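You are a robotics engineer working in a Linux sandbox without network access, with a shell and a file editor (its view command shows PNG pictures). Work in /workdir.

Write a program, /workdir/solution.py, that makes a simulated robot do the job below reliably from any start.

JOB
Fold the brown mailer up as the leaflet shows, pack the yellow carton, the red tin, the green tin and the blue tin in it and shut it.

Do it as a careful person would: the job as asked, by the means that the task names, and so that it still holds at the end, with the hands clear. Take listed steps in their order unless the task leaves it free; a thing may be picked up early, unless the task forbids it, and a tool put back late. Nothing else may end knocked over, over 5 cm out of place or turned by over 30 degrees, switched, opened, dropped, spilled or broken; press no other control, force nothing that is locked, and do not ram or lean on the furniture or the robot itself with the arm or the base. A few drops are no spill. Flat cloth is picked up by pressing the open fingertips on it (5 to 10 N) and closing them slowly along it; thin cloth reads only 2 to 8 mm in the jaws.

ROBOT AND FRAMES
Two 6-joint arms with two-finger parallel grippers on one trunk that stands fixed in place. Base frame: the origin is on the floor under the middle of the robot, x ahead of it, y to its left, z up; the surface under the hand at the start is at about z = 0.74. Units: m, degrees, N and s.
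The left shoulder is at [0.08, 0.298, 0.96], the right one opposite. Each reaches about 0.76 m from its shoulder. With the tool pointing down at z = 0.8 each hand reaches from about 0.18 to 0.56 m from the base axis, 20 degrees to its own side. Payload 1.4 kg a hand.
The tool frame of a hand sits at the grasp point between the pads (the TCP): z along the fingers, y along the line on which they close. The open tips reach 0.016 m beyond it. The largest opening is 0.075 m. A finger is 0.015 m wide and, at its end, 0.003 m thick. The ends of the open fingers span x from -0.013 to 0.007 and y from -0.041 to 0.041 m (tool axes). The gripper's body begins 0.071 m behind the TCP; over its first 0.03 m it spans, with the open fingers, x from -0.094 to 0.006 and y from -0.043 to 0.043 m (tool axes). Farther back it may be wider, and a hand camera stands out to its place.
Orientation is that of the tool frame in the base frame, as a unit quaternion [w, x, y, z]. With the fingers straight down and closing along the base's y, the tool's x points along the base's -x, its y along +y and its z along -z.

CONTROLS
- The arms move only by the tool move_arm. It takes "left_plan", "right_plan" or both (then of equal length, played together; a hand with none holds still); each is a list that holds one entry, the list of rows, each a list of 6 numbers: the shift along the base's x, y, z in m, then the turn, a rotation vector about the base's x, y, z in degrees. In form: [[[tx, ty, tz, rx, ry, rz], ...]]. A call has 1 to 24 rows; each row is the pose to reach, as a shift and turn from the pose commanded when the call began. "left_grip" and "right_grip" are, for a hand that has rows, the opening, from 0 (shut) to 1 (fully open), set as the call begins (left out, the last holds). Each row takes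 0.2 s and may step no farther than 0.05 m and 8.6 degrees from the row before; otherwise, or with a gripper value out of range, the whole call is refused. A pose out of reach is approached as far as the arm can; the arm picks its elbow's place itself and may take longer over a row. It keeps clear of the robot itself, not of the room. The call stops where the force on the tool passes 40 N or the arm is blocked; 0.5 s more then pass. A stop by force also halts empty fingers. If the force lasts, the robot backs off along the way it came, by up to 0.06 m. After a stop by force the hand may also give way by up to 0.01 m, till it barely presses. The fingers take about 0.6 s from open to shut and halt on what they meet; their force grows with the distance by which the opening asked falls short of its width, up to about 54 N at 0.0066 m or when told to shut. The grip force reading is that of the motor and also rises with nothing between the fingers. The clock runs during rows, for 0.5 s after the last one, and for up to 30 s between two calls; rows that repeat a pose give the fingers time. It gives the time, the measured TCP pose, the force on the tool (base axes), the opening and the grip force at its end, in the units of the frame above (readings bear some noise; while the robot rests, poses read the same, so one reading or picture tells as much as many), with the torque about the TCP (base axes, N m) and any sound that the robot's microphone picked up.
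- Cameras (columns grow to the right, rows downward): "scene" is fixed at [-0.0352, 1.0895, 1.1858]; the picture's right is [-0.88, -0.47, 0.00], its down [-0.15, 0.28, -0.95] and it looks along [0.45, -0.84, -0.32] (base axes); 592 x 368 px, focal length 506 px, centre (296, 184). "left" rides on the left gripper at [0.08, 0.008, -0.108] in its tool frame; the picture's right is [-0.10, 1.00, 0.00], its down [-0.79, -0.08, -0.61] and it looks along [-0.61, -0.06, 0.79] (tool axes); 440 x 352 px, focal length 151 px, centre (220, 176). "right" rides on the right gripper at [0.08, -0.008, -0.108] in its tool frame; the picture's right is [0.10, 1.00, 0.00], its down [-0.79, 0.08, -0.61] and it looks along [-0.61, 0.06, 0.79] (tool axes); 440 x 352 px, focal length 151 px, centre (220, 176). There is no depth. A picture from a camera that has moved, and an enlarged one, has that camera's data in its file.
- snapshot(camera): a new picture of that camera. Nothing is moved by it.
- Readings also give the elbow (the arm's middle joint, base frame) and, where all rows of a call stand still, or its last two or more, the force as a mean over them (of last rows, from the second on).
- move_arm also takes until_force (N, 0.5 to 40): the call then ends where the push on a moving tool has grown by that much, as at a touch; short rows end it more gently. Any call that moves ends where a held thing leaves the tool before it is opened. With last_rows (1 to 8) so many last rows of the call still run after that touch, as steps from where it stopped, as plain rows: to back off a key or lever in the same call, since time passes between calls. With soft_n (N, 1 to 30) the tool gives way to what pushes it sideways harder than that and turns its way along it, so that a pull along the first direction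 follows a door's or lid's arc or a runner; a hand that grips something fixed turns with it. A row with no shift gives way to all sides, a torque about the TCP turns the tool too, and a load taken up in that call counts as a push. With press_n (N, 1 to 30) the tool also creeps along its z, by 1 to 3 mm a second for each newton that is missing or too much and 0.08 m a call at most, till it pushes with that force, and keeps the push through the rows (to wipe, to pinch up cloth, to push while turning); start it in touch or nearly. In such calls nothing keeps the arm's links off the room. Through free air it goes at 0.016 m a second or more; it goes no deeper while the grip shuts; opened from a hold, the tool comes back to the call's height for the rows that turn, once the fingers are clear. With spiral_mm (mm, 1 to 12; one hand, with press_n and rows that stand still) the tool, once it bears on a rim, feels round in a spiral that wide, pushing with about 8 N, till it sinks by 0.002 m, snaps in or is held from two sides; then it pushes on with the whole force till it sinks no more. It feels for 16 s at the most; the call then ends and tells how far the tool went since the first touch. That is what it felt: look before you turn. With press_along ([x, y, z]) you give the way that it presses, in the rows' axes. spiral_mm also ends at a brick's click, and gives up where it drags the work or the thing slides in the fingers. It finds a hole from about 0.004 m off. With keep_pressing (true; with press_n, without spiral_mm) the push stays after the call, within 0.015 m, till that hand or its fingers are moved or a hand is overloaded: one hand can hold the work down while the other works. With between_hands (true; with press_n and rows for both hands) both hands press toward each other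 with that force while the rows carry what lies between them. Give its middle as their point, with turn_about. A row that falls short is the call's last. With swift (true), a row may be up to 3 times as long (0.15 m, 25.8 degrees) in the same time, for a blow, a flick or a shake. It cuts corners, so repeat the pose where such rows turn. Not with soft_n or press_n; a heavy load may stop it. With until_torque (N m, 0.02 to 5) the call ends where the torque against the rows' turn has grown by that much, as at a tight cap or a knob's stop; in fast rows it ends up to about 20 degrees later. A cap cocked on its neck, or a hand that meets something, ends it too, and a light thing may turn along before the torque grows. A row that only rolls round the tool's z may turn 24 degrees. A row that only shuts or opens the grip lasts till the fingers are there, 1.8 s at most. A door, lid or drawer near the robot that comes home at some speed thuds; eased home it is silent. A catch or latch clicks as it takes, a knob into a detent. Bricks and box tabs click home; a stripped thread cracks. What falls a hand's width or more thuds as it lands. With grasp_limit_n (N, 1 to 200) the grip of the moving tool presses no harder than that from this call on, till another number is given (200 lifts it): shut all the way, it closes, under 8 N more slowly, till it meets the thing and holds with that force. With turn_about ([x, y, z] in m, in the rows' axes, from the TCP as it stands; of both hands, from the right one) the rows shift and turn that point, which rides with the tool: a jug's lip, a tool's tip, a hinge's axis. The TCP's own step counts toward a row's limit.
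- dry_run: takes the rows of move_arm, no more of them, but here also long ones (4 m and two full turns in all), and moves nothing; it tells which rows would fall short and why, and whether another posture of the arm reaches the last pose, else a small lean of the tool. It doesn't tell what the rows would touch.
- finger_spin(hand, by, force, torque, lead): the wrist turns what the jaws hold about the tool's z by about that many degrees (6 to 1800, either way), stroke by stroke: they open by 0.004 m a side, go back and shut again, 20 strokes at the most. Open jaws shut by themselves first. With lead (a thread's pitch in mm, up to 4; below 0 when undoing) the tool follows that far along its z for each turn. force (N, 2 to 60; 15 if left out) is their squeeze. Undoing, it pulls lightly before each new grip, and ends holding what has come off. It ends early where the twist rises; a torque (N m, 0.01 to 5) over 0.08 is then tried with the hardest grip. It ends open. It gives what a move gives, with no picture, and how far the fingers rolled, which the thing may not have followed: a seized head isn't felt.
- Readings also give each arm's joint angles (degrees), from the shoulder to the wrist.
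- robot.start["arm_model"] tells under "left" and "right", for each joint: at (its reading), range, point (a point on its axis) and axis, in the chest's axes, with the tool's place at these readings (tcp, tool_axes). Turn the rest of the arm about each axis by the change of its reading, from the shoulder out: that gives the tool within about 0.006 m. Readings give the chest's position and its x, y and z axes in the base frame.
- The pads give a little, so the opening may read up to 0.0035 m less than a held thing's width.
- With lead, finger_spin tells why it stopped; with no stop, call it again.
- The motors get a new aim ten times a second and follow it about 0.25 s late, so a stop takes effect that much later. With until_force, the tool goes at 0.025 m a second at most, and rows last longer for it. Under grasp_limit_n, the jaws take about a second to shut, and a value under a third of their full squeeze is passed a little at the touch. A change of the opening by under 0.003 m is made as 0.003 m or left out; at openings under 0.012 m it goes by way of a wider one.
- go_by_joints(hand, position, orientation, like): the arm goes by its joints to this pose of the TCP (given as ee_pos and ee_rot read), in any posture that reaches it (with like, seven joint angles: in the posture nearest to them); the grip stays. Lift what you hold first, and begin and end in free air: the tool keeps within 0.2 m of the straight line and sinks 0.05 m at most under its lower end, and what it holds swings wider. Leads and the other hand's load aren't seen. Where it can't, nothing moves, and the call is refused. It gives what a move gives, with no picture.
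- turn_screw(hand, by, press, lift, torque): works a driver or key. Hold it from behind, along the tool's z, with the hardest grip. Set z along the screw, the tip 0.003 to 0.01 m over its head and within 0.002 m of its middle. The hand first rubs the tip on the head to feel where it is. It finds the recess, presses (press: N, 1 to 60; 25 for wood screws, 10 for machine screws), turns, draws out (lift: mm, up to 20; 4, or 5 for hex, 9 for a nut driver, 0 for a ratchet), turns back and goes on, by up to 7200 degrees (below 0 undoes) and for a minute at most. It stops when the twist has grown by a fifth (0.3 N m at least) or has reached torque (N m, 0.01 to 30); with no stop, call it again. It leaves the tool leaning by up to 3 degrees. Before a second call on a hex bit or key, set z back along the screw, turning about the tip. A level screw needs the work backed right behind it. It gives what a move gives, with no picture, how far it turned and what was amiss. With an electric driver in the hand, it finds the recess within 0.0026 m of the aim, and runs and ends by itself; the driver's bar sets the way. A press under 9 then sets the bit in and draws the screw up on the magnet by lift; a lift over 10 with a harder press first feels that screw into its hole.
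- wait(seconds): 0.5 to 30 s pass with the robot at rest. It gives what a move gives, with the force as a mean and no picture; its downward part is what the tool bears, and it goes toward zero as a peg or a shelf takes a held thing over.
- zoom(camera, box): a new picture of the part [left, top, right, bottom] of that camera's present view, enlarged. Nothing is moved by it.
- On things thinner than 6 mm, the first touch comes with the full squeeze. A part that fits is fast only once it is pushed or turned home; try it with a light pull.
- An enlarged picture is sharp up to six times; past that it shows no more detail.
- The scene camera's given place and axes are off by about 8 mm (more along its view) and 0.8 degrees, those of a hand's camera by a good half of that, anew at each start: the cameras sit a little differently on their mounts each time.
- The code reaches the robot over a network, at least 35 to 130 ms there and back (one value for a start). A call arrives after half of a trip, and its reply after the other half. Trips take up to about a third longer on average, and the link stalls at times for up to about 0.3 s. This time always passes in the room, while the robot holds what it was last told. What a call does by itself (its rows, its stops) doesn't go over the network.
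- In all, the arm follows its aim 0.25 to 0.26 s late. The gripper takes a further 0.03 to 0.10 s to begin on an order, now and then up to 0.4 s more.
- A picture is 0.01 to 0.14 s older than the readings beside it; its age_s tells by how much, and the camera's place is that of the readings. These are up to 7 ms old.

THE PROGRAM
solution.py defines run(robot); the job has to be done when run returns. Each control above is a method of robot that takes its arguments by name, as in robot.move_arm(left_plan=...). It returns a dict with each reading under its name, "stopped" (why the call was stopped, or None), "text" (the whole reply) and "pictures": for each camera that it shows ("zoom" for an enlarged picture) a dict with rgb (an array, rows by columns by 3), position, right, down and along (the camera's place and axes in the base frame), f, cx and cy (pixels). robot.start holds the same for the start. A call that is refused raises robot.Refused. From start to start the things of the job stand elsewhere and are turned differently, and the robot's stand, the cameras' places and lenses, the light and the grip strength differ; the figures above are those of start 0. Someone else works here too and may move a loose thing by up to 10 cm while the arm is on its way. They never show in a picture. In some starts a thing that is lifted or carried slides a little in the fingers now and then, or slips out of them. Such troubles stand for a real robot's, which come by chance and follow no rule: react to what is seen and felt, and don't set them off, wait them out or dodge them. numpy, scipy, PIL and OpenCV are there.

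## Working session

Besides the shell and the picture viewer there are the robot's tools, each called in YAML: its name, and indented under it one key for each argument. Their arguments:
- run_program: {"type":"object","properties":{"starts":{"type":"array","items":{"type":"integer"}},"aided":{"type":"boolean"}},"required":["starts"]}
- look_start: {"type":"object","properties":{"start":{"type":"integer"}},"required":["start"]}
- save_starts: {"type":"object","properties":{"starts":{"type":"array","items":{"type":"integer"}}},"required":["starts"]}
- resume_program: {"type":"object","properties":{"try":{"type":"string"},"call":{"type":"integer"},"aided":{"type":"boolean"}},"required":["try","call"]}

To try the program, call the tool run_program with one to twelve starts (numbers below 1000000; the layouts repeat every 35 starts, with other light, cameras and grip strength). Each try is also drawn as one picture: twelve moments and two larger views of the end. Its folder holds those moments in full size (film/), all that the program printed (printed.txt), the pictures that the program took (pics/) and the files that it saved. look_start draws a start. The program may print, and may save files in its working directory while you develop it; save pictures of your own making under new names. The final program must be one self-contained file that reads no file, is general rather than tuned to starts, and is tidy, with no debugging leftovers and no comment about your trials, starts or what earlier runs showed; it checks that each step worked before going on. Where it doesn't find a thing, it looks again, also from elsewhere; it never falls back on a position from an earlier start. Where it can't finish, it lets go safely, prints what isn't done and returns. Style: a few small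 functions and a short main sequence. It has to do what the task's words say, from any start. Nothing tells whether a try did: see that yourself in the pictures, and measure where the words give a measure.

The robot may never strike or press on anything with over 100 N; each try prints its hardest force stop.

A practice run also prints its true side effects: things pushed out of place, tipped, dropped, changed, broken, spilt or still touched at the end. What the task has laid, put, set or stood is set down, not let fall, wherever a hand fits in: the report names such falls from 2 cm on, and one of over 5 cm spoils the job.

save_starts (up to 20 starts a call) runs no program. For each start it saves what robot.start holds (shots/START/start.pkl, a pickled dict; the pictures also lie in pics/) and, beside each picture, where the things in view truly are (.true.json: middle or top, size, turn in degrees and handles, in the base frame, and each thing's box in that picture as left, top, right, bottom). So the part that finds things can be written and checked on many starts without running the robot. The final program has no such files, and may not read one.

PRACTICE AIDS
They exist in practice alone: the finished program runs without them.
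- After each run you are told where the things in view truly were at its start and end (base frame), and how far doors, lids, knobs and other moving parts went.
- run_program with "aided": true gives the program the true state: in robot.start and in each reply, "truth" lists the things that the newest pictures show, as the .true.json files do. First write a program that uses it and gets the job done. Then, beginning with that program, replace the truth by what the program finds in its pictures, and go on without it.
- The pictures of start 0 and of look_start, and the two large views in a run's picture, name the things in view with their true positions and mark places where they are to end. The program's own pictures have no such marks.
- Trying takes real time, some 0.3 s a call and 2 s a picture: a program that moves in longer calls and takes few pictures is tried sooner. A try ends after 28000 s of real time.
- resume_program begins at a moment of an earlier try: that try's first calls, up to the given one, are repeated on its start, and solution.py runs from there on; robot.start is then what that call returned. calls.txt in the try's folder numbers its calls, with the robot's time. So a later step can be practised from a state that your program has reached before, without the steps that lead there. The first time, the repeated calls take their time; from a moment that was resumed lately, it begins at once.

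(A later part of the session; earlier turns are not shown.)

View /tmp/a.png

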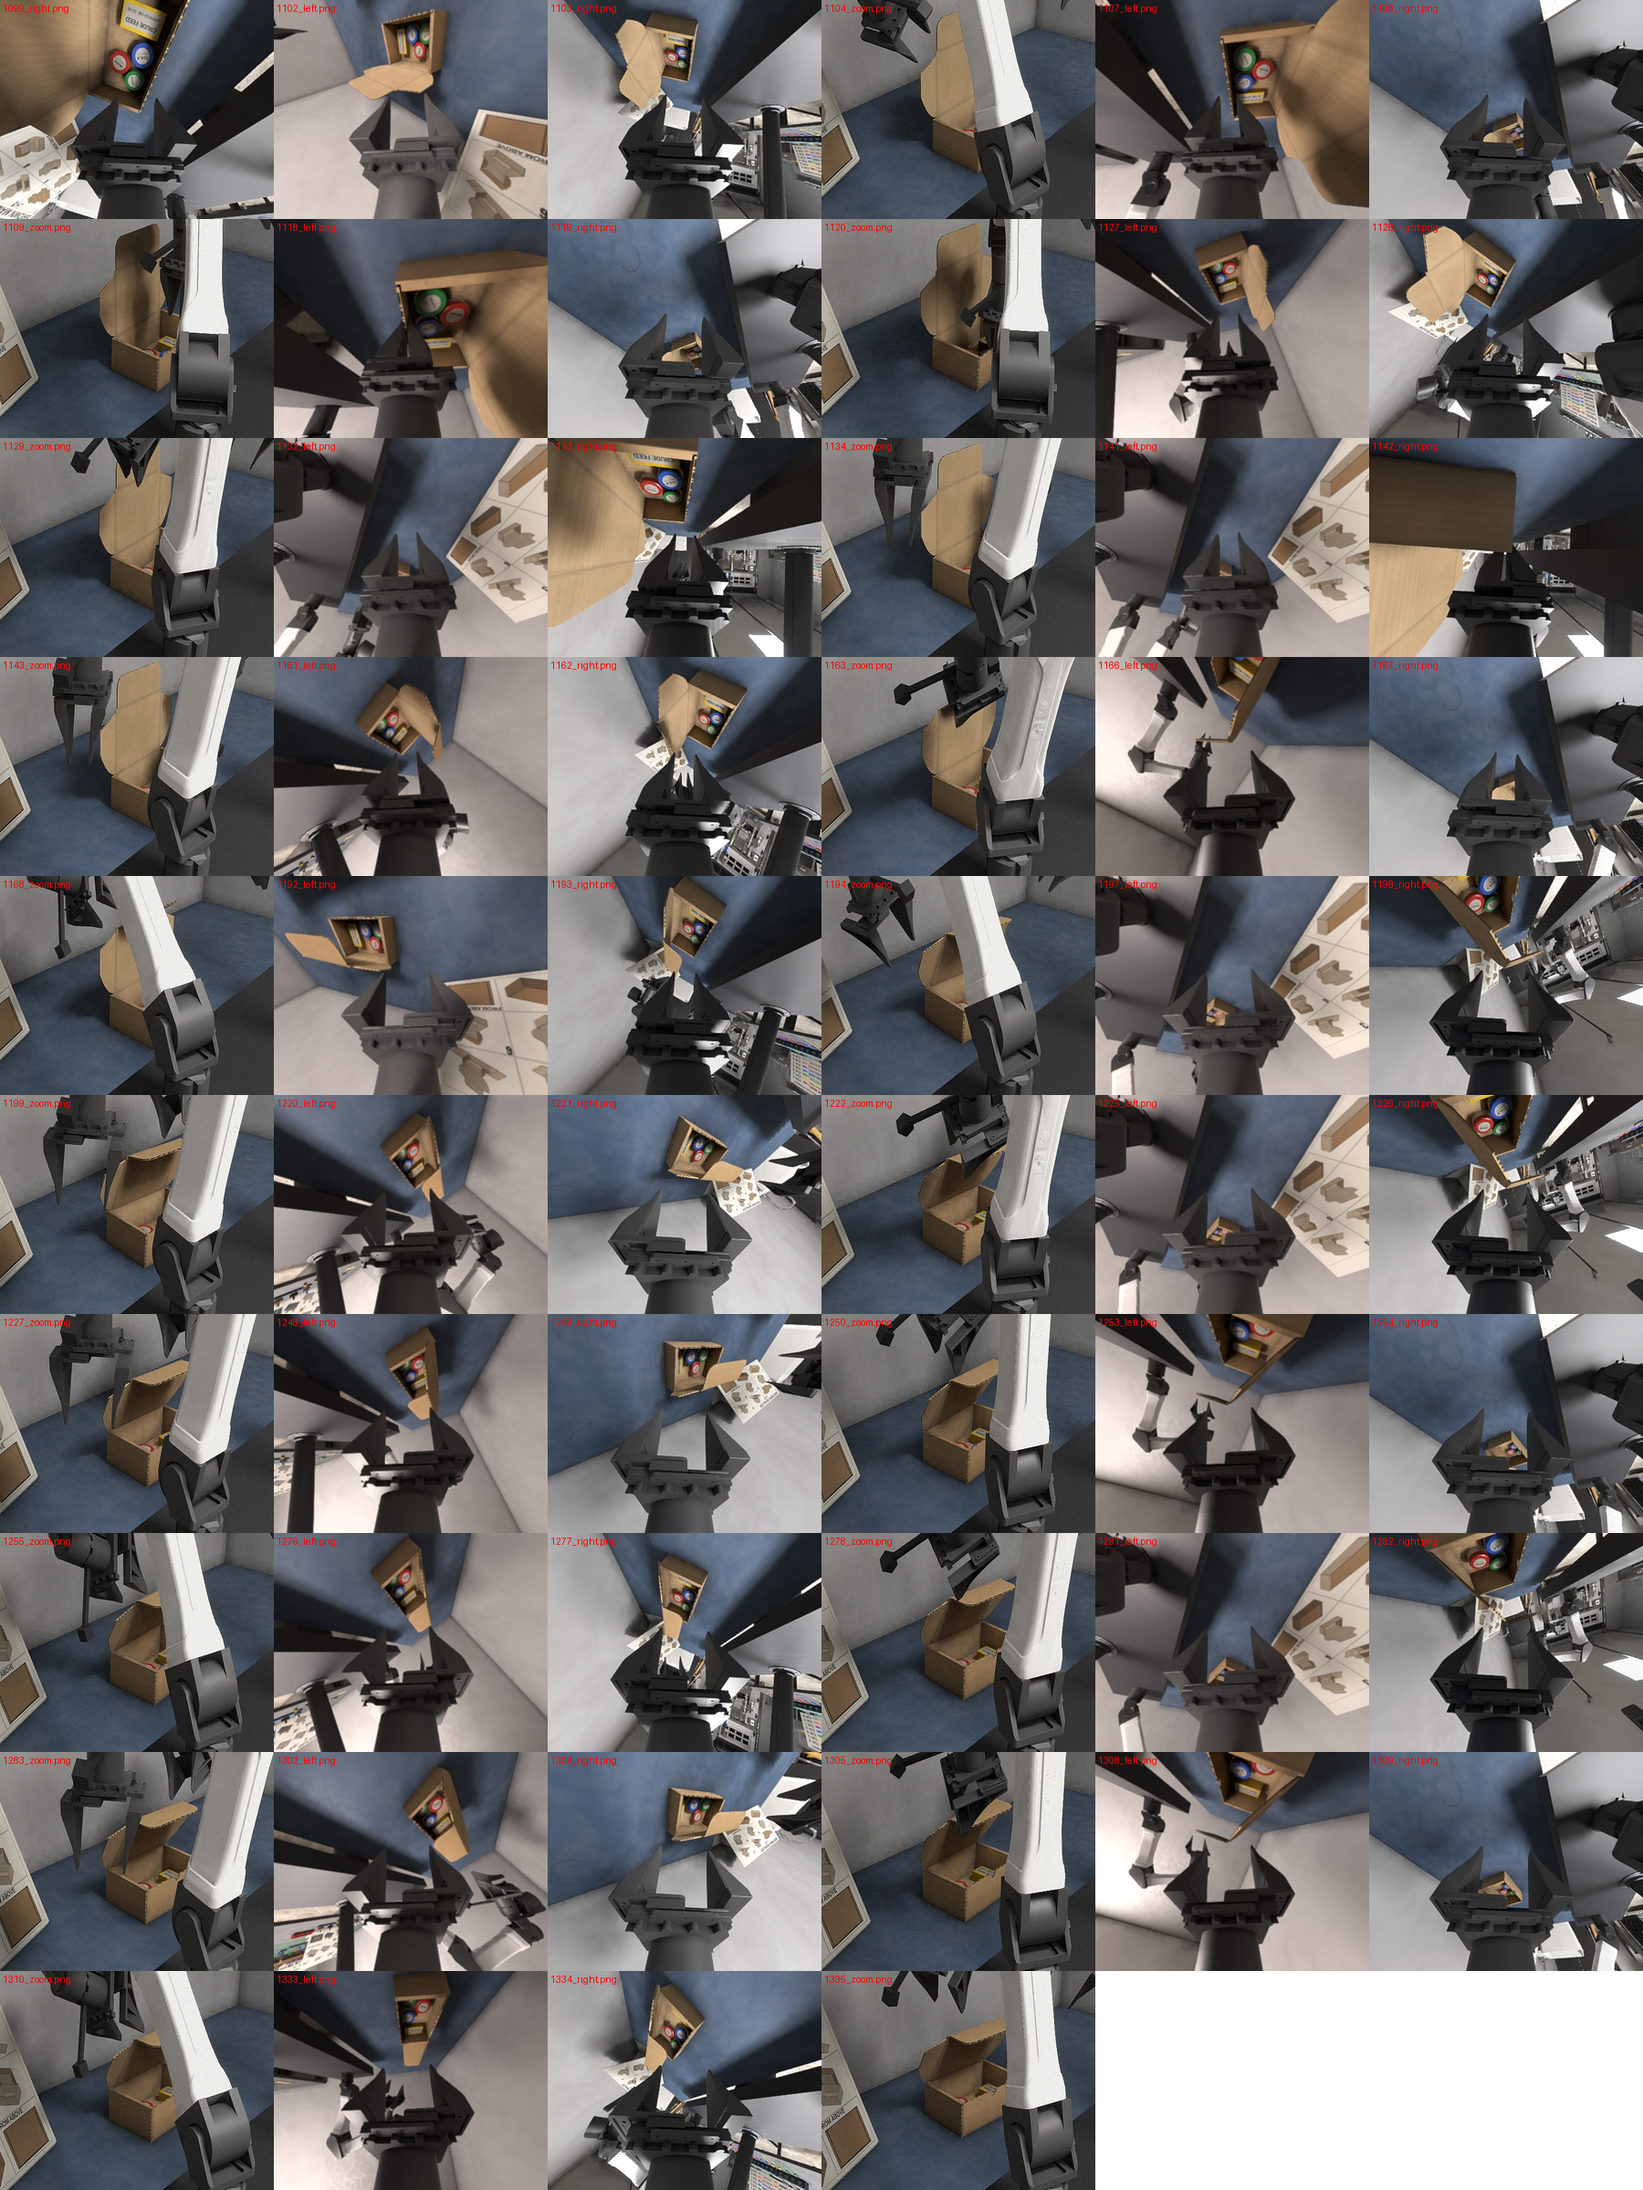

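View /tmp/b.png

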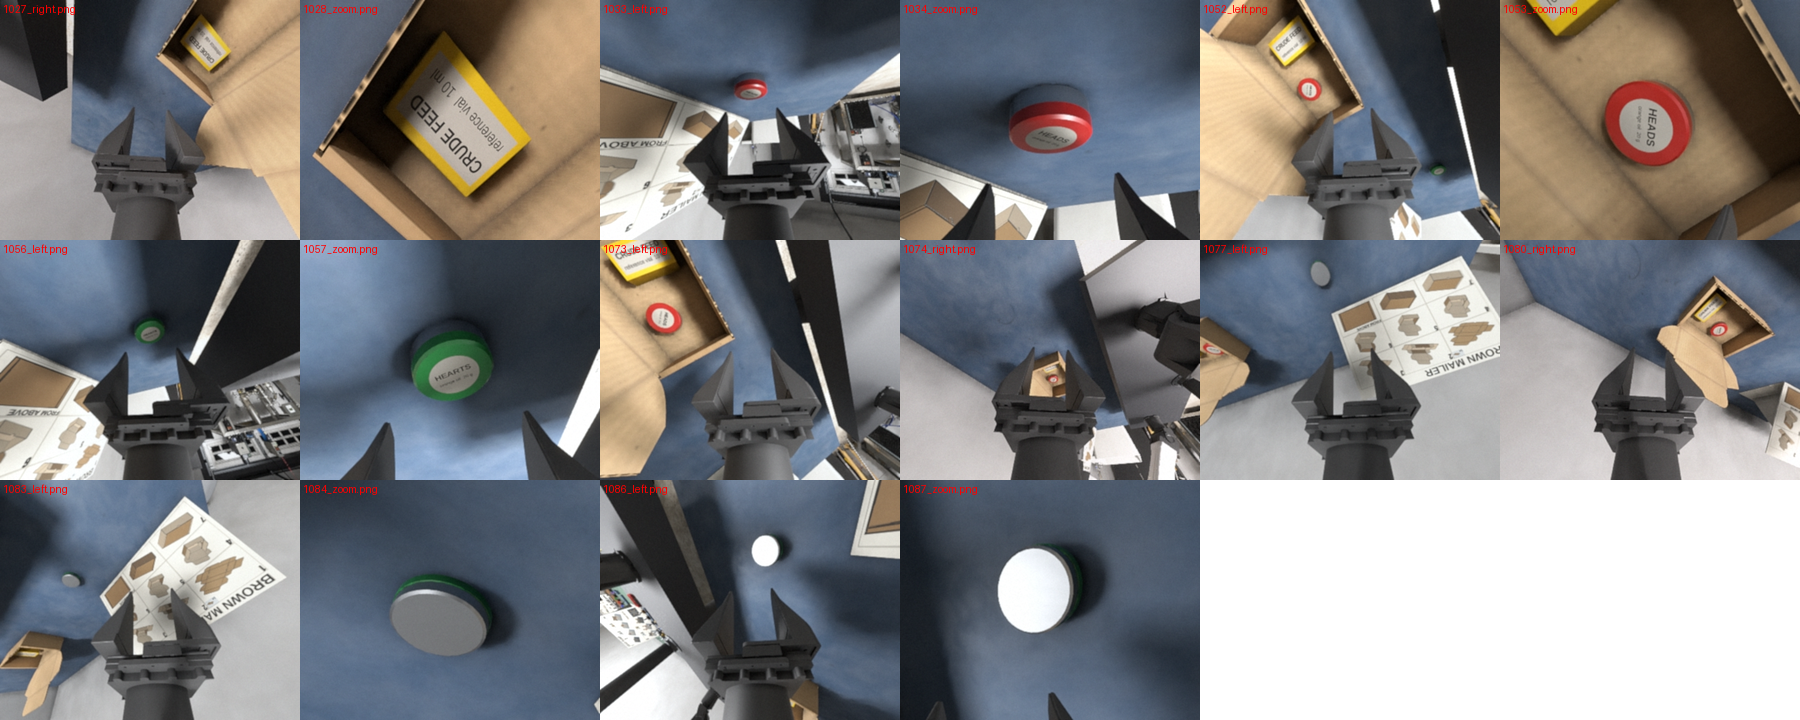

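```bash
cd /workdir && cat dev/mk.sh dev/harness.py; echo ------; cat dev/res.py; echo -----; cat dev/lib.py; echo ----; cat dev/fp.py dev/full.py; cat /tmp/n.sh; ls -t dev | head -20
```

```text
#!/bin/bash
cd /workdir; cat src/[1-8]*.py dev/harness.py dev/res.py $(for e in "$@"; do echo dev/$e.py; done) > solution.py; python3 -m py_compile solution.py


import pickle, time, traceback, os, sys
np.set_printoptions(precision=1, suppress=True, linewidth=200)
LOG = []
T0 = time.time()
say, NOTES, BRIEF = print, open('notes.txt', 'w'), []
def print(*a, flush=True):
    line = ' '.join(map(str, a)); NOTES.write(line + '\n'); NOTES.flush()
    if '!!!' in line or line.startswith(('Stopped', 'Traceback', '   STOP', 'The ')): BRIEF.append(line.strip()[:(1500 if 'Trace' in line else 90)])
TRUE_NAMES = {'front wall': 'front', 'back wall': 'back', 'lid': 'lid'}
for _s in SIDE:
    TRUE_NAMES.update({_s + ' front ear': _s + ' front ear', _s + ' back ear': _s + ' back ear', _s + ' lid wing': _s + ' wing',
                       _s + ' outer wall': _s + ' outer', _s + ' wall top': _s + ' top', _s + ' inner wall': _s + ' inner'})
def short(n): return ''.join(w[0] for w in n.split()).upper() if ' ' in n else n
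def true_angles(truth):
    return {TRUE_NAMES.get(t['name'][13:], 'tuck'): t['now'] for t in truth or [] if 'now' in t}
def xyyaw(T): return np.array([T[0, 3] * 1000, T[1, 3] * 1000, angle(T[1, 0], T[0, 0])])
def fmt(a, least=1.5): return ' '.join(f'{short(k)}={v:.0f}' for k, v in a.items() if abs(v) > least)
def true_place(truth):
    m = [t for t in truth or [] if t['name'] == 'brown mailer']
    return (np.array([m[0]['centre'][0] * 1000, m[0]['centre'][1] * 1000, (m[0]['yaw'] + 270) % 360 - 180, m[0]['centre'][2] * 1000, m[0]['tilt']])) if m else None
def callers(n=3, skip=2):
    f = sys._getframe(skip); names = []
    while f and len(names) < n:
        if f.f_code.co_name not in ('follow', 'follow_both', 'play', 'call') and not f.f_code.co_name.startswith(('<', '_')): names.append(f.f_code.co_name)
        f = f.f_back
    return '<'.join(names)
class Spy:
    def __init__(self, robot):
        self._r, self.start, self.Refused, self.n, self.cell, self.truth, self.waited = robot, robot.start, robot.Refused, 0, None, None, 0
    def __getattr__(self, name):
        def call(**kw):
            t = time.time(); r = getattr(self._r, name)(**kw); self.n += 1; self.waited += time.time() - t
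            if r.get('pictures'): self.truth = r.get('truth')
            c = self.cell
            for line in r['text'].split('\n'):
                if any(w in line for w in ('click', 'thud', 'crack', 'sound', 'heard')): print('   SOUND', self.n, line, callers())
                if 'out of reach' in line and not r['stopped']: print('   REACH', self.n, line[:170], callers())
            if r['stopped']: print('   STOP', self.n, r['stopped'][:130], callers())
            e = dict(n=self.n, name=name, kw=kw, r={k: v for k, v in r.items() if k not in ('pictures', 'text')})
            if c is not None and r.get('pictures') and c.mailer is not None and c.scene is not None:
                e['pic'] = [{k: v for k, v in p.items() if k != 'rgb'} for p in r['pictures'].values()][0]
                e['cams'] = {h: a.camera for h, a in c.arms.items()} | {'scene': c.scene.camera}
                e['mailer'] = (c.mailer.place, dict(c.mailer.angles)); e['q'] = {h: a.q for h, a in c.arms.items()}
            LOG.append(e)
            return r
        return call
def state_of(cell):
    scene = {k: v for k, v in cell.scene.__dict__.items() if k not in ('rgb', 'warmth', 'tone')}; scene['card'] = scene['card'].astype(np.int8)
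    return dict(arms={h: dict(a.__dict__) for h, a in cell.arms.items()}, n=cell.robot.n, mailer=(cell.mailer.place, cell.mailer.angles),
                scene=scene, tints={k: dict(v.__dict__) for k, v in cell.tints.items()}, items={k: dict(v.__dict__) for k, v in cell.items.items()},
                rest={k: v for k, v in cell.__dict__.items() if k not in ('robot', 'arms', 'scene', 'mailer', 'items', 'tints')})
def mark(cell, name):
    pickle.dump(state_of(cell), open(f'state_{cell.robot.n}.pkl', 'wb')); print(f'== {cell.robot.n} {name}  (real {time.time() - T0:.0f}, waited {cell.robot.waited:.0f})', flush=True)
def restore(spy, path):
    s = pickle.load(open(path, 'rb')); cell = Cell.__new__(Cell); cell.locked, cell.clicks = set(), 0; cell.__dict__.update(s['rest']); cell.robot = spy; spy.n = s['n']
    def make(cls, d):
        o = cls.__new__(cls); o.__dict__.update(d); return o
    cell.arms = {h: make(Arm, d) for h, d in s['arms'].items()}; cell.scene = make(View, s['scene']); cell.mailer = Mailer(*s['mailer'])
    cell.tints = {k: make(Tint, d) for k, d in s['tints'].items()} if 'tints' in s else {k: Tint() for k in ('left', 'right', 'scene')}
    cell.items = {k: make(Item, d) for k, d in s['items'].items()}; spy.cell = cell
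    return cell
def recent_truth(k=3):
    t = {}
    for e in LOG[-k:]:
        if 'pic' in e: t.update({x['name']: x for x in e['r'].get('truth') or []})
    return list(t.values())
def peek(cell, tag, p=None, width=0.42):
    s = cell.scene; p = cell.mailer.place[:3, 3] + [0, 0, 0.05] if p is None else p
    u, v = s.project(p); w = s.f * width / apply(inv(s.camera), p)[2] / 2; h = w * 368 / 592
    u = np.clip(u, w, 592 - w); v = np.clip(v, h, 368 - h)
    cell.robot.zoom(camera='scene', box=[int(u - w), int(v - h), int(u + w), int(v + h)]); t = cell.robot.truth
    print(f'   [{cell.robot.n}] {tag}: {true_place(t)} {fmt(true_angles(t))}')
def wrap(owner, name):
    def deco(f):
        old = getattr(owner, name) if owner else globals()[name]
        def _new(*a, **k): return f(old, *a, **k)
        setattr(owner, name, _new) if owner else globals().__setitem__(name, _new)
    return deco
@wrap(Cell, 'play')
def _(old, self, postures, grip=None, **o):
    try:
        return old(self, postures, grip, **o)
    finally:
        with open('trace.txt', 'a') as t:
            for a in postures:
                tip = apply(inv(self.mailer.place), a.tip) * 1000
                t.write(f'{self.robot.n} {a.name[0]} n{len(postures[a])} tip{tip} miss{offset(a.aim, a.tool)[:3] * 1000} F{a.force} gap {a.gap * 1000:.1f} lead{a.lead} {callers()}\n')
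@wrap(Arm, 'read')
def _(old, self, reply):
    old(self, reply); self.force = np.array(reply[self.name + '_wrist_force'])
@wrap(Cell, '__init__')
def _(old, self, robot):
    old(self, robot); robot.cell = self
SHARE = [0]
@wrap(None, 'table_share')
def _(old, views, m):
    SHARE[0] = old(views, m)
    if SHARE[0] > 0.06: print(f'   poor fit {SHARE[0]:.3f}', xyyaw(m.place), fmt(m.angles))
    return SHARE[0]
@wrap(Cell, 'look')
def _(old, self, changes=()):
    was = {k: i.place for k, i in self.items.items()}
    v = old(self, changes)
    for k, i in self.items.items():
        if i.place is not was[k]: print('   item seen elsewhere', k, xyyaw(was[k]), xyyaw(i.place))
    pass; M = self.mailer; t = recent_truth(); ta = true_angles(t); tp = true_place(t)
    ang = ' '.join(f'{short(k)}={a:.0f}' + (f'({ta[k]:.0f})' if k in ta else '') for k, a in M.angles.items()
                   if (k in (changes or {}) or k in ta and abs(a - ta[k]) > 3.5 or not ta and changes and k in self.loose))
    print(f'   [{self.robot.n}] {callers(2)} {xyyaw(M.place)} err {None if tp is None else xyyaw(M.place) - tp[:3]} n{getattr(M, "agree", 0)} s{SHARE[0]:.3f} {ang}')
    return v
@wrap(Fold, 'do')
def _(old, self, cell, s, h):
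    mark(cell, f'{self.what} {s.arm.name} {s.score:.0f}' + (f'/{h.score:.0f}' if h else ''))
    ok = old(self, cell, s, h)
    if not ok or isinstance(self, Latch) and cell.clicks < 2: print('   !!! NOT DONE', self.what, cell.robot.n)
    return ok
@wrap(None, 'withdraw')
def _(old, cell, arm):
    print('   !!! withdraw', arm.name, repr(sys.exc_info()[1])); return old(cell, arm)
@wrap(None, 'bring')
def _(old, cell, goal):
    mark(cell, f'bring {xyyaw(goal)}'); return old(cell, goal)
@wrap(None, 'rehearse')
def _(old, cell, folds, place):
    n = old(cell, folds, place)
    if n < len(folds): print('   rehearsal', xyyaw(place), 'fails at', folds[n].what)
    return n
@wrap(None, 'move_item')
def _(old, cell, name, targets, arrived):
    mark(cell, f'move {name} {xyyaw(cell.items[name].place)} -> {xyyaw(targets[0][1]) if targets else None}'); return old(cell, name, targets, arrived)
@wrap(None, 'back_off')
def _(old, cell):
    print('   !!! back_off', cell.robot.n, repr(sys.exc_info()[1])); return old(cell)
@wrap(None, 'not_packed')
def _(old, cell):
    m = old(cell); print('   !!! not packed' if m else '   all packed', m); return m
@wrap(None, 'plan_move')
def _(old, cell, name, targets):
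    take, put = old(cell, name, targets); print(*((f'   plan {take.arm.name} {take.score:.0f} {put.score:.0f}', take.tools[0][:3, 2], put.tools[0][:3, 2]) if take else ['   !!! no plan'])); return take, put
@wrap(None, 'locate')
def _(old, cell, names, first=None):
    n = cell.robot.n; old(cell, names, first); t = {x['name']: x for x in recent_truth(cell.robot.n - n)}
    print(f'   [{cell.robot.n}] located', *[f'{k} {xyyaw(cell.items[k].place)}' + (f' err {(cell.items[k].place[:2, 3] - t[k]["centre"][:2]) * 1000} z {t[k]["centre"][2]:.3f} tilt {t[k].get("tilt")}' if k in t else '') for k in names])
@wrap(None, 'lower')
def _(old, cell, arm, tool):
    ok = old(cell, arm, tool)
    if not ok: print('   !!! lower failed', cell.robot.n, offset(arm.tool, tool)[:3] * 1000)
    return ok
@wrap(None, 'learn_arms')
def _(old, cell):
    ok = old(cell); print('   learnt', len(ok), cell.robot.n, xyyaw(cell.mailer.place), *[f'\n     {a.errors} {(a.eye - a.mount)[:3, 3] * 1000}' for a in cell.arms.values()]); return ok
@wrap(None, 'eye_by_fingertips')
def _(old, cell, arm):
    e = old(cell, arm); print('   eye', arm.name, cell.robot.n, None if e is None else (e - arm.mount[:3, 3]) * 1000); return e
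@wrap(None, 'calibrate')
def _(old, cell):
    old(cell); mark(cell, f'calibrated leaflet {xyyaw(cell.leaflet)} table {np.array(cell.table) * 1000}')
main = run
def run(robot):
    spy = Spy(robot)
    try:
        experiment(spy)
    except Exception:
        print(traceback.format_exc(limit=-6))
    finally:
        print(f'== end {spy.n} real {time.time() - T0:.0f} waited {spy.waited:.0f} cpu {time.process_time():.0f}')
        say(*BRIEF[-8:], f'end {spy.n} real {time.time() - T0:.0f} cpu {time.process_time():.0f}', sep='\n')
        pickle.dump(LOG, open('log.pkl', 'wb'))
------
def resume(spy):
    import glob
    for p in sorted(glob.glob('/workdir/dev/points/*.pkl')):
        key, path = pickle.load(open(p, 'rb')); pic = list(spy.start['pictures'].values())[0]
        if np.allclose(key, [*pic['position'], pic['f'], pic['cx'], pic['cy']], atol=1e-4):
            cell = restore(spy, path); print('== resumed', path); return cell
    raise Exception('no point')
def tail(n=3):
    NOTES.flush(); BRIEF.clear()
def step(what): return [f for f in END_WALLS + SIDE_WALLS + FLAPS + LID if f.what == what][0]
def once(cell, fold):
    plan = fold.plan(cell)
    if plan is None: print('   !!! no plan', fold.what); return False
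    return fold.do(cell, *plan[1:])
-----
import glob,pickle,json,sys,os
for f in sorted(glob.glob('/workdir/src/*.py')): exec(open(f).read())
from PIL import Image
np.set_printoptions(precision=2,suppress=True,linewidth=200)
def rundir(run):
    return sorted(glob.glob('/workdir/runs/*'))[-1] if run=='last' else sorted(glob.glob('/workdir/runs/'+run+'*'))[0]
def load(run='last'):
    return pickle.load(open(rundir(run)+'/log.pkl','rb'))
def shot(s):
    d=pickle.load(open(f'/workdir/shots/{s}/start.pkl','rb')); T={}
    for c in ('scene','left','right'):
        for t in json.load(open(f'/workdir/shots/{s}/pics/000_{c}.true.json'))['things']: T[t['name']]=t
    return d,T
def xyyaw(T): return np.array([T[0,3]*1000,T[1,3]*1000,angle(T[1,0],T[0,0])])
def why_not(cell, arm, ways, shapes, gap=0, touched=(), ignored=(), beside=None, count=1, depth=0.03, top=6):
    cost, tools = (np.array(column) for column in zip(*ways)); joints = arm.joints_for(tools); reach = joint_room(joints).min(1)
    keep=np.nonzero(reach>3)[0][:1500]; print(len(ways),'ways',len(keep),'in reach; best reach',reach.max())
    if not len(keep):
        i=reach.argmax(); print(joints[i]); return []
    cats={}
    for step,shape in enumerate(shapes):
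        centres, radii = balls = arm.balls(joints[keep, step], np.broadcast_to(gap,len(shapes))[step])
        back = np.r_[np.tile(TIP[2] - FINGER[:, 2], 2), np.ones(len(radii) - 2 * len(FINGER))]
        g={'fixed':cell.fixed_gaps(balls),'table':(centres[..., 2] - TABLE - radii)[:, back > 0.03].min(1) * 2}
        for n in PANELS:
            if n in ignored: continue
            m=back>depth if n in touched else back>-1
            g[n]=(shape.clearance(centres[:,m],[n])-radii[m]).min(1)
        if beside is not None: g['beside']=(ball_gaps(coarse(balls), beside) - 0.014) / 2
        for k,v in g.items(): cats[k,step]=v
    keys=list(cats); A=np.array([cats[k] for k in keys])*1000
    for j in np.argsort(-A.min(0))[:top]:
        o=np.argsort(A[:,j])[:4]; print(keep[j],'cost',cost[keep[j]],'reach %.0f'%reach[keep[j]],tools[keep[j],0,:3,2],tools[keep[j],0,:3,0],[(keys[i],round(A[i,j],1)) for i in o])
    return []
def state(run,n):
    s=pickle.load(open(f'{rundir(run)}/state_{n}.pkl','rb')); cell=Cell.__new__(Cell); cell.locked,cell.clicks=set(),0; cell.__dict__.update(s['rest'])
    def make(cls,d):
        o=cls.__new__(cls); o.__dict__.update(d); return o
    cell.arms={h:make(Arm,d) for h,d in s['arms'].items()}; cell.scene=make(View,s['scene']); cell.mailer=Mailer(*s['mailer'])
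    cell.items={k:make(Item,d) for k,d in s['items'].items()}
    cell.tints={k:make(Tint,d) for k,d in s['tints'].items()} if 'tints' in s else {k:Tint() for k in ('left','right','scene')}
    return cell
def fmt(a): return ' '.join(f'{k}={v:.0f}' for k,v in a.items() if abs(v)>1.5)
----
@wrap(Latch, 'do')
def _(old, self, cell, s, h):
    cell.variety = cell.variety or 1e-9
    return old(self, cell, s, h)
@wrap(None, 'prop_side')
def _(old, cell, stroke, hold):
    n = cell.robot.n; r = old(cell, stroke, hold); peek(cell, 'propped'); print('   !!! prop', stroke.arm.name, r, n, cell.robot.n, 'clicks', cell.clicks); return r
@wrap(None, 'press_ridge')
def _(old, cell, stroke, across):
    old(cell, stroke, across); peek(cell, f'ridge {across} clicks {cell.clicks}')
def experiment(spy):
    main(spy)
sed -n "$2,\$p" runs/$1*/notes.txt | sed 's/RFE=[0-9]* *//; s/RBE=[0-9]* *//; s/LBE=[0-9]* *//; s/LFE=[0-9]* *//; s/peek [a-z_]* //' | cut -c1-140
solution_113.py
fp.py
feasD4.py
tend.py
e5.py
feasD3.py
trest.py
e4.py
feasD2.py
feasD.py
e3.py
e2.py
e1.py
solution_102.py
zs.py
ends.py
harness.py
final.sh
points
p.py
```

```bash
cd /workdir && cat src/50_cell.py
```

```text
# ---------------------------------------------------------------- both arms in the room

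class Cell:
    """The robot and what it knows of the table."""

    def __init__(self, robot):
        self.robot = robot
        self.arms = {name: Arm(name, robot.start) for name in SIDE}
        self.tints, self.scene = {}, None
        self.mailer, self.leaflet, self.table, self.items = None, None, (0, 1), {}
        self.loose, self.locked, self.clicks, self.variety = set(), set(), 0, 0
        self.random = np.random.default_rng(0)

    def other(self, arm):
        return self.arms[OTHER[arm.name]]

    def borne(self, points, margin=0.01):
        return (points[..., 0] > self.table[0] + margin) & (points[..., 0] < self.table[1] - margin)

    def room_at(self, points):
        """Distance from the points to the robot's plate and post, the wall and the leaflet."""
        x, y, z = np.moveaxis(apply(inv(self.leaflet), points), -1, 0)
        face = (z * LEAFLET_LEAN - x * LEAFLET_HEIGHT) / np.hypot(LEAFLET_LEAN, LEAFLET_HEIGHT)
        return np.min([box_distance(points, (-0.08, -0.44, 0.8), (0.16, 0.44, 0.86)) - 0.02,
                       box_distance(points, (-0.08, -0.03, 0.8), (-0.01, 0.03, 2)) - 0.02, self.table[1] - points[..., 0],
                       np.max([face, -y, y - LEAFLET_WIDTH, z - LEAFLET_HEIGHT], 0) - 0.005], 0)

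    def fixed_gaps(self, balls):
        """Least gap of each posture to the room and the goods."""
        centres, radii = balls
        gaps = self.room_at(centres)
        for item in self.items.values():
            gaps = np.minimum(gaps, item.distance(centres))
        return (gaps - radii).min(-1)

    def gaps(self, arm, q, gap=None):
        """Least gap of each posture to anything, the table, the mailer and the other arm included."""
        centres, radii = balls = arm.balls(q, gap)
        other = self.other(arm)
        gaps = np.minimum(centres[..., 2] - TABLE, self.mailer.clearance(centres)) - radii
        return np.min([gaps.min(-1), self.fixed_gaps(balls), 2 * own_room(q),
                       ball_gaps(coarse(balls), coarse(other.balls(other.q))) - 0.01], 0)

    def play(self, postures, grip=None, **options):
        """Send each arm's postures as rows. Tells whether all of them ran."""
        arms = list(postures)
        rows = np.stack([arm.commands(postures[arm]) for arm in arms], 1)
        steps = in_steps([[arm.command for arm in arms], *rows], 0.048, 8.3)
        if grip is not None:
            options |= {arm.name + '_grip': min(grip / FULL_GAP, 1) for arm in arms}
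        for part in np.split(steps, range(24, len(steps), 24)):
            plans = {arm.name + '_plan': [[offset(arm.command, row).tolist() for row in part[:, i]]] for i, arm in enumerate(arms)}
            reply = self.robot.move_arm(**plans, **options)
            self.clicks += str(reply.get('heard')).count('click')
            for arm in self.arms.values():
                arm.read(reply)
            short = [arm for arm in self.arms.values() if reply['stopped'] or f'{arm.name} hand out of reach' in reply['text']]
            for arm, last in zip(arms, part[-1]):
                arm.command, arm.goal = last, postures[arm][-1]
            for arm in short:
                arm.command = arm.reading
                if arm in arms or not arm.push.any():
                    arm.slacken()
            for arm in short:
                if arm.push.any():
                    self.play({arm: np.array([arm.goal] * 2)})
            if any(word in (reply['stopped'] or '') for word in ('limit', 'blocked')):
                raise Failed('a hand bumped into something')
            if short:
                return False
        return True

    def follow_both(self, ways, pace=0.008, rest=0, **options):
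        """Move tools through true poses on straight lines, by pace a row."""
        rows = in_steps([[arm.aim for arm in ways], *zip(*ways.values())], pace, min(pace * 800, 7))
        rows = np.concatenate([rows] + [rows[-1:]] * rest)
        return self.play({arm: arm.joints_for(rows[:, i]) for i, arm in enumerate(ways)}, **options)

    def follow(self, arm, tools, **options):
        return self.follow_both({arm: tools}, **options)

    def make_up(self, arm, ways=1, most=1.0):
        """Lead the soft joints by what they stay behind their aim, in these ways. Returns how far that is (m)."""
        miss = offset(arm.tool, arm.aim) * ways
        arm.lead = arm.lead + arm.joints_for(shifted(arm.tool, miss)) - arm.q
        arm.lead = arm.lead / max(np.abs(arm.lead / MOST_LEAD).max() / most, 1)
        return np.linalg.norm(miss[:3])

    def settle(self, arm, within=0.001):
        for _ in range(3):
            if distance(arm.aim, arm.tool)[0] < within:
                break
            self.make_up(arm, most=0.6)
            self.follow(arm, [arm.aim], rest=1)

    def shove(self, arm, tools, most=1.0, lag=0.03, **options):
        """Follow poses against a springy load, which may hold the tool back by the lag at most."""
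        for tool in tools:
            if not self.follow(arm, [tool], **options):
                self.follow(arm, [tool], **options)
            if self.make_up(arm, most=most) > lag:
                raise Failed('the card does not give way')

    def route(self, arm, goal, gap=None, room=0.02):
        """Postures that lead to the goal posture clear of everything, or None."""
        start = arm.q
        near = np.minimum(self.gaps(arm, np.array([start, goal]), gap) - 0.002, room)

        def line(a, b):
            return np.linspace(a, b, int(np.abs(b - a).max() / 1.5) + 2)

        def free(a, b):
            q = line(a, b)
            need = np.min([near[i] + 0.001 * np.abs(q - end).max(1) for i, end in enumerate((start, goal))], 0)
            return all((self.gaps(arm, q[i::3], gap) >= np.minimum(need[i::3], room)).all() for i in range(min(3, len(q))))

        above = [arm.joints_for(moved(arm.tool_at(q), rise * Z)) for rise in (0.035, 0.07) for q in (start, goal)]
        corners = search_route(start, goal, free, above, self.random)
        return corners and np.vstack([line(a, b)[1:] for a, b in zip(corners, corners[1:])])

    def travel(self, arm, tool, grip=None):
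        """Bring the tool to a true pose through free air."""
        goal = arm.joints_for(tool)
        for _ in range(3):
            joints = self.route(arm, goal, None if grip is None else max(grip, arm.gap))
            if joints is None:
                break
            arm.slacken()
            arrived = self.play({arm: np.vstack([joints[2::3], goal, goal])}, grip)
            if not within(arm.command, arm.reading, 0.008, 2.2):
                arm.command = arm.reading
            elif arrived:
                return
        raise Failed(f'the {arm.name} hand finds no free way')

    def park(self, arm):
        """Bring a hand out of the other one's way."""
        if not within(arm.tool, arm.parked, 0.02, 5):
            self.travel(arm, arm.parked)

    def look_at(self, arm, points, eye):
        """Bring a hand's camera about to this place, with as many of these points in view as may be."""
        turns = self.random.uniform([-130, -45, -45], [130, 30, 45], (8000, 3))
        R, eyes = Rotation.from_euler('zyx', turns, degrees=True).as_matrix() @ DOWN, self.random.normal(eye, 0.035, (8000, 3))
        tools = pose(eyes - R @ arm.eye[:3, 3], R)
        joints, (right, down, ahead, _) = arm.joints_for(tools), np.moveaxis(inv(tools @ arm.eye) @ np.insert(points, 3, 1, 1).T, 1, 0)
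        seen = (np.abs(right) < 1.3 * ahead) & (down > -1.05 * ahead) & (down < -0.12 * ahead)
        cost = 30 * np.linalg.norm(eyes - eye, axis=1) + 0.01 * np.linalg.norm(joints - arm.q, axis=1) - 10 * seen.mean(1)
        best = np.argsort(cost)[joint_room(joints)[np.argsort(cost)] > 8][:400]
        best = best[self.gaps(arm, joints[best]) > 0.03][:40]
        if len(best):
            hidden = [(self.mailer.hits(eyes[i], points) < 0.95).any(1).mean() for i in best]
            self.travel(arm, tools[best[np.argmin(cost[best] + 10 * np.array(hidden))]])

    def scene_view(self):
        """An enlarged picture of the mailer from the scene camera."""
        box = self.scene.box_round(self.mailer.point('back', 0, 0, 0) + 0.05 * Z, 0.7)
        return View(self.robot.zoom(camera='scene', box=box)['pictures']['zoom'], self.tints['scene'], self.scene.camera, (0.3, 0.03))

    def look(self, spans=()):
        """Learn the mailer's place and loose creases anew, some of them within these spans. Tells whether it is all as it seems."""
        views = [self.view(arm) for arm in self.arms.values()] + [self.scene_view()]
        seen = fit_mailer(views, match_silhouette(views, self.mailer, dict(spans)), {name: 5 if name in spans else 3 for name in self.loose})
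        if table_share(views, seen) > 0.06:
            return False
        self.mailer = seen
        for name, (arm, view) in itertools.product(self.items, zip(self.arms.values(), views)):
            item, miss = find_item(view, name)
            if miss < 0.007 and distance(item.place, self.items[name].place)[0] > 0.025:
                self.spot(arm, view, name)
        return True

    def spot(self, arm, view, name):
        """Learn an item's place from a hand's view, enlarged round it. Tells whether it is there."""
        item, miss = find_item(view, name)
        if miss < 0.025:
            item, miss = find_item(self.view(arm, view.box_round(item.place[:3, 3] + 0.01 * Z, 0.18)), name)
        if miss < 0.0035:
            self.items[name] = item
        return miss < 0.0035

    def inspect(self, spans=()):
        """Look the mailer over from both sides; where it is not as expected, from other places too."""
        self.loose |= set(spans)
        for height in (0.3, 0.36, 0.26):
            for arm in sorted(self.arms.values(), key=lambda arm: -arm.tip[2]):
                self.look_at(arm, self.mailer.rim()[::25], self.mailer.place[:3, 3] + [0.04 * arm.side - 0.05, 0.28 * arm.side, height])
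            if self.look(spans):
                return
            spans = {name: (-30, 120) for name in HINGES if name in self.loose}
        raise Failed('the mailer is not as it should be')

    def view(self, arm, box=None, doubt=(2, 0.3)):
        if box is None:
            picture = self.robot.snapshot(camera=arm.name)['pictures'][arm.name]
        else:
            picture = self.robot.zoom(camera=arm.name, box=[int(b) for b in box])['pictures']['zoom']
        return View(picture, self.tints[arm.name], arm.camera, doubt)


def search_route(start, goal, free, hints, random):
    """Corners of a free way between two postures: two trees grow, to the hints and then at random, till they meet."""
    if free(start, goal):
        return [start, goal]
    trees = [[[start]], [[goal]]]
    for turn in range(600):
        grown, facing = trees[turn % 2], trees[1 - turn % 2]
        aim = start + random.random() * (goal - start) + random.normal(0, 1, 6) * [25, 25, 25, 25, 20, 30]
        aim = np.clip(aim - [0, 15, 0, 0, 0, 0], JOINT_RANGE[:, 0] + [5, 5, 8, 5, 20, 5], JOINT_RANGE[:, 1] - 5)
        branch = min(grown, key=lambda way: np.linalg.norm(way[-1] - aim))
        step = branch[-1] + (aim - branch[-1]) * min(1, random.choice([8, 25, 50]) / np.linalg.norm(aim - branch[-1]))
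        if turn < len(hints) and joint_room(hints[turn]) > 3:
            branch, step = grown[-1], hints[turn]
        if not free(branch[-1], step):
            continue
        grown.append(branch + [step])
        meeting = min(facing, key=lambda way: np.linalg.norm(way[-1] - step))
        if free(step, meeting[-1]):
            return shortened((grown[-1] + meeting[::-1])[::1 - 2 * (turn % 2)], free)
    return None


def shortened(corners, free):
    """The same way without needless corners, and with wide swings drawn in."""
    kept = [0]
    while kept[-1] < len(corners) - 1:
        kept.append(next(j for j in range(len(corners) - 1, kept[-1], -1) if j == kept[-1] + 1 or free(corners[kept[-1]], corners[j])))
    corners = [corners[i] for i in kept]
    for i in list(range(1, len(corners) - 1)) * 4:
        way = unit(corners[i + 1] - corners[i - 1])
        swing = corners[i] - corners[i - 1] - way * np.clip(way @ (corners[i] - corners[i - 1]), 0, way @ (corners[i + 1] - corners[i - 1]))
        tight = corners[i] - 0.6 * swing
        if np.linalg.norm(swing) > 20 and free(corners[i - 1], tight) and free(tight, corners[i + 1]):
            drawn = corners[i] - 0.35 * swing
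            if free(corners[i - 1], drawn) and free(drawn, corners[i + 1]):
                corners[i] = drawn
    return corners
```

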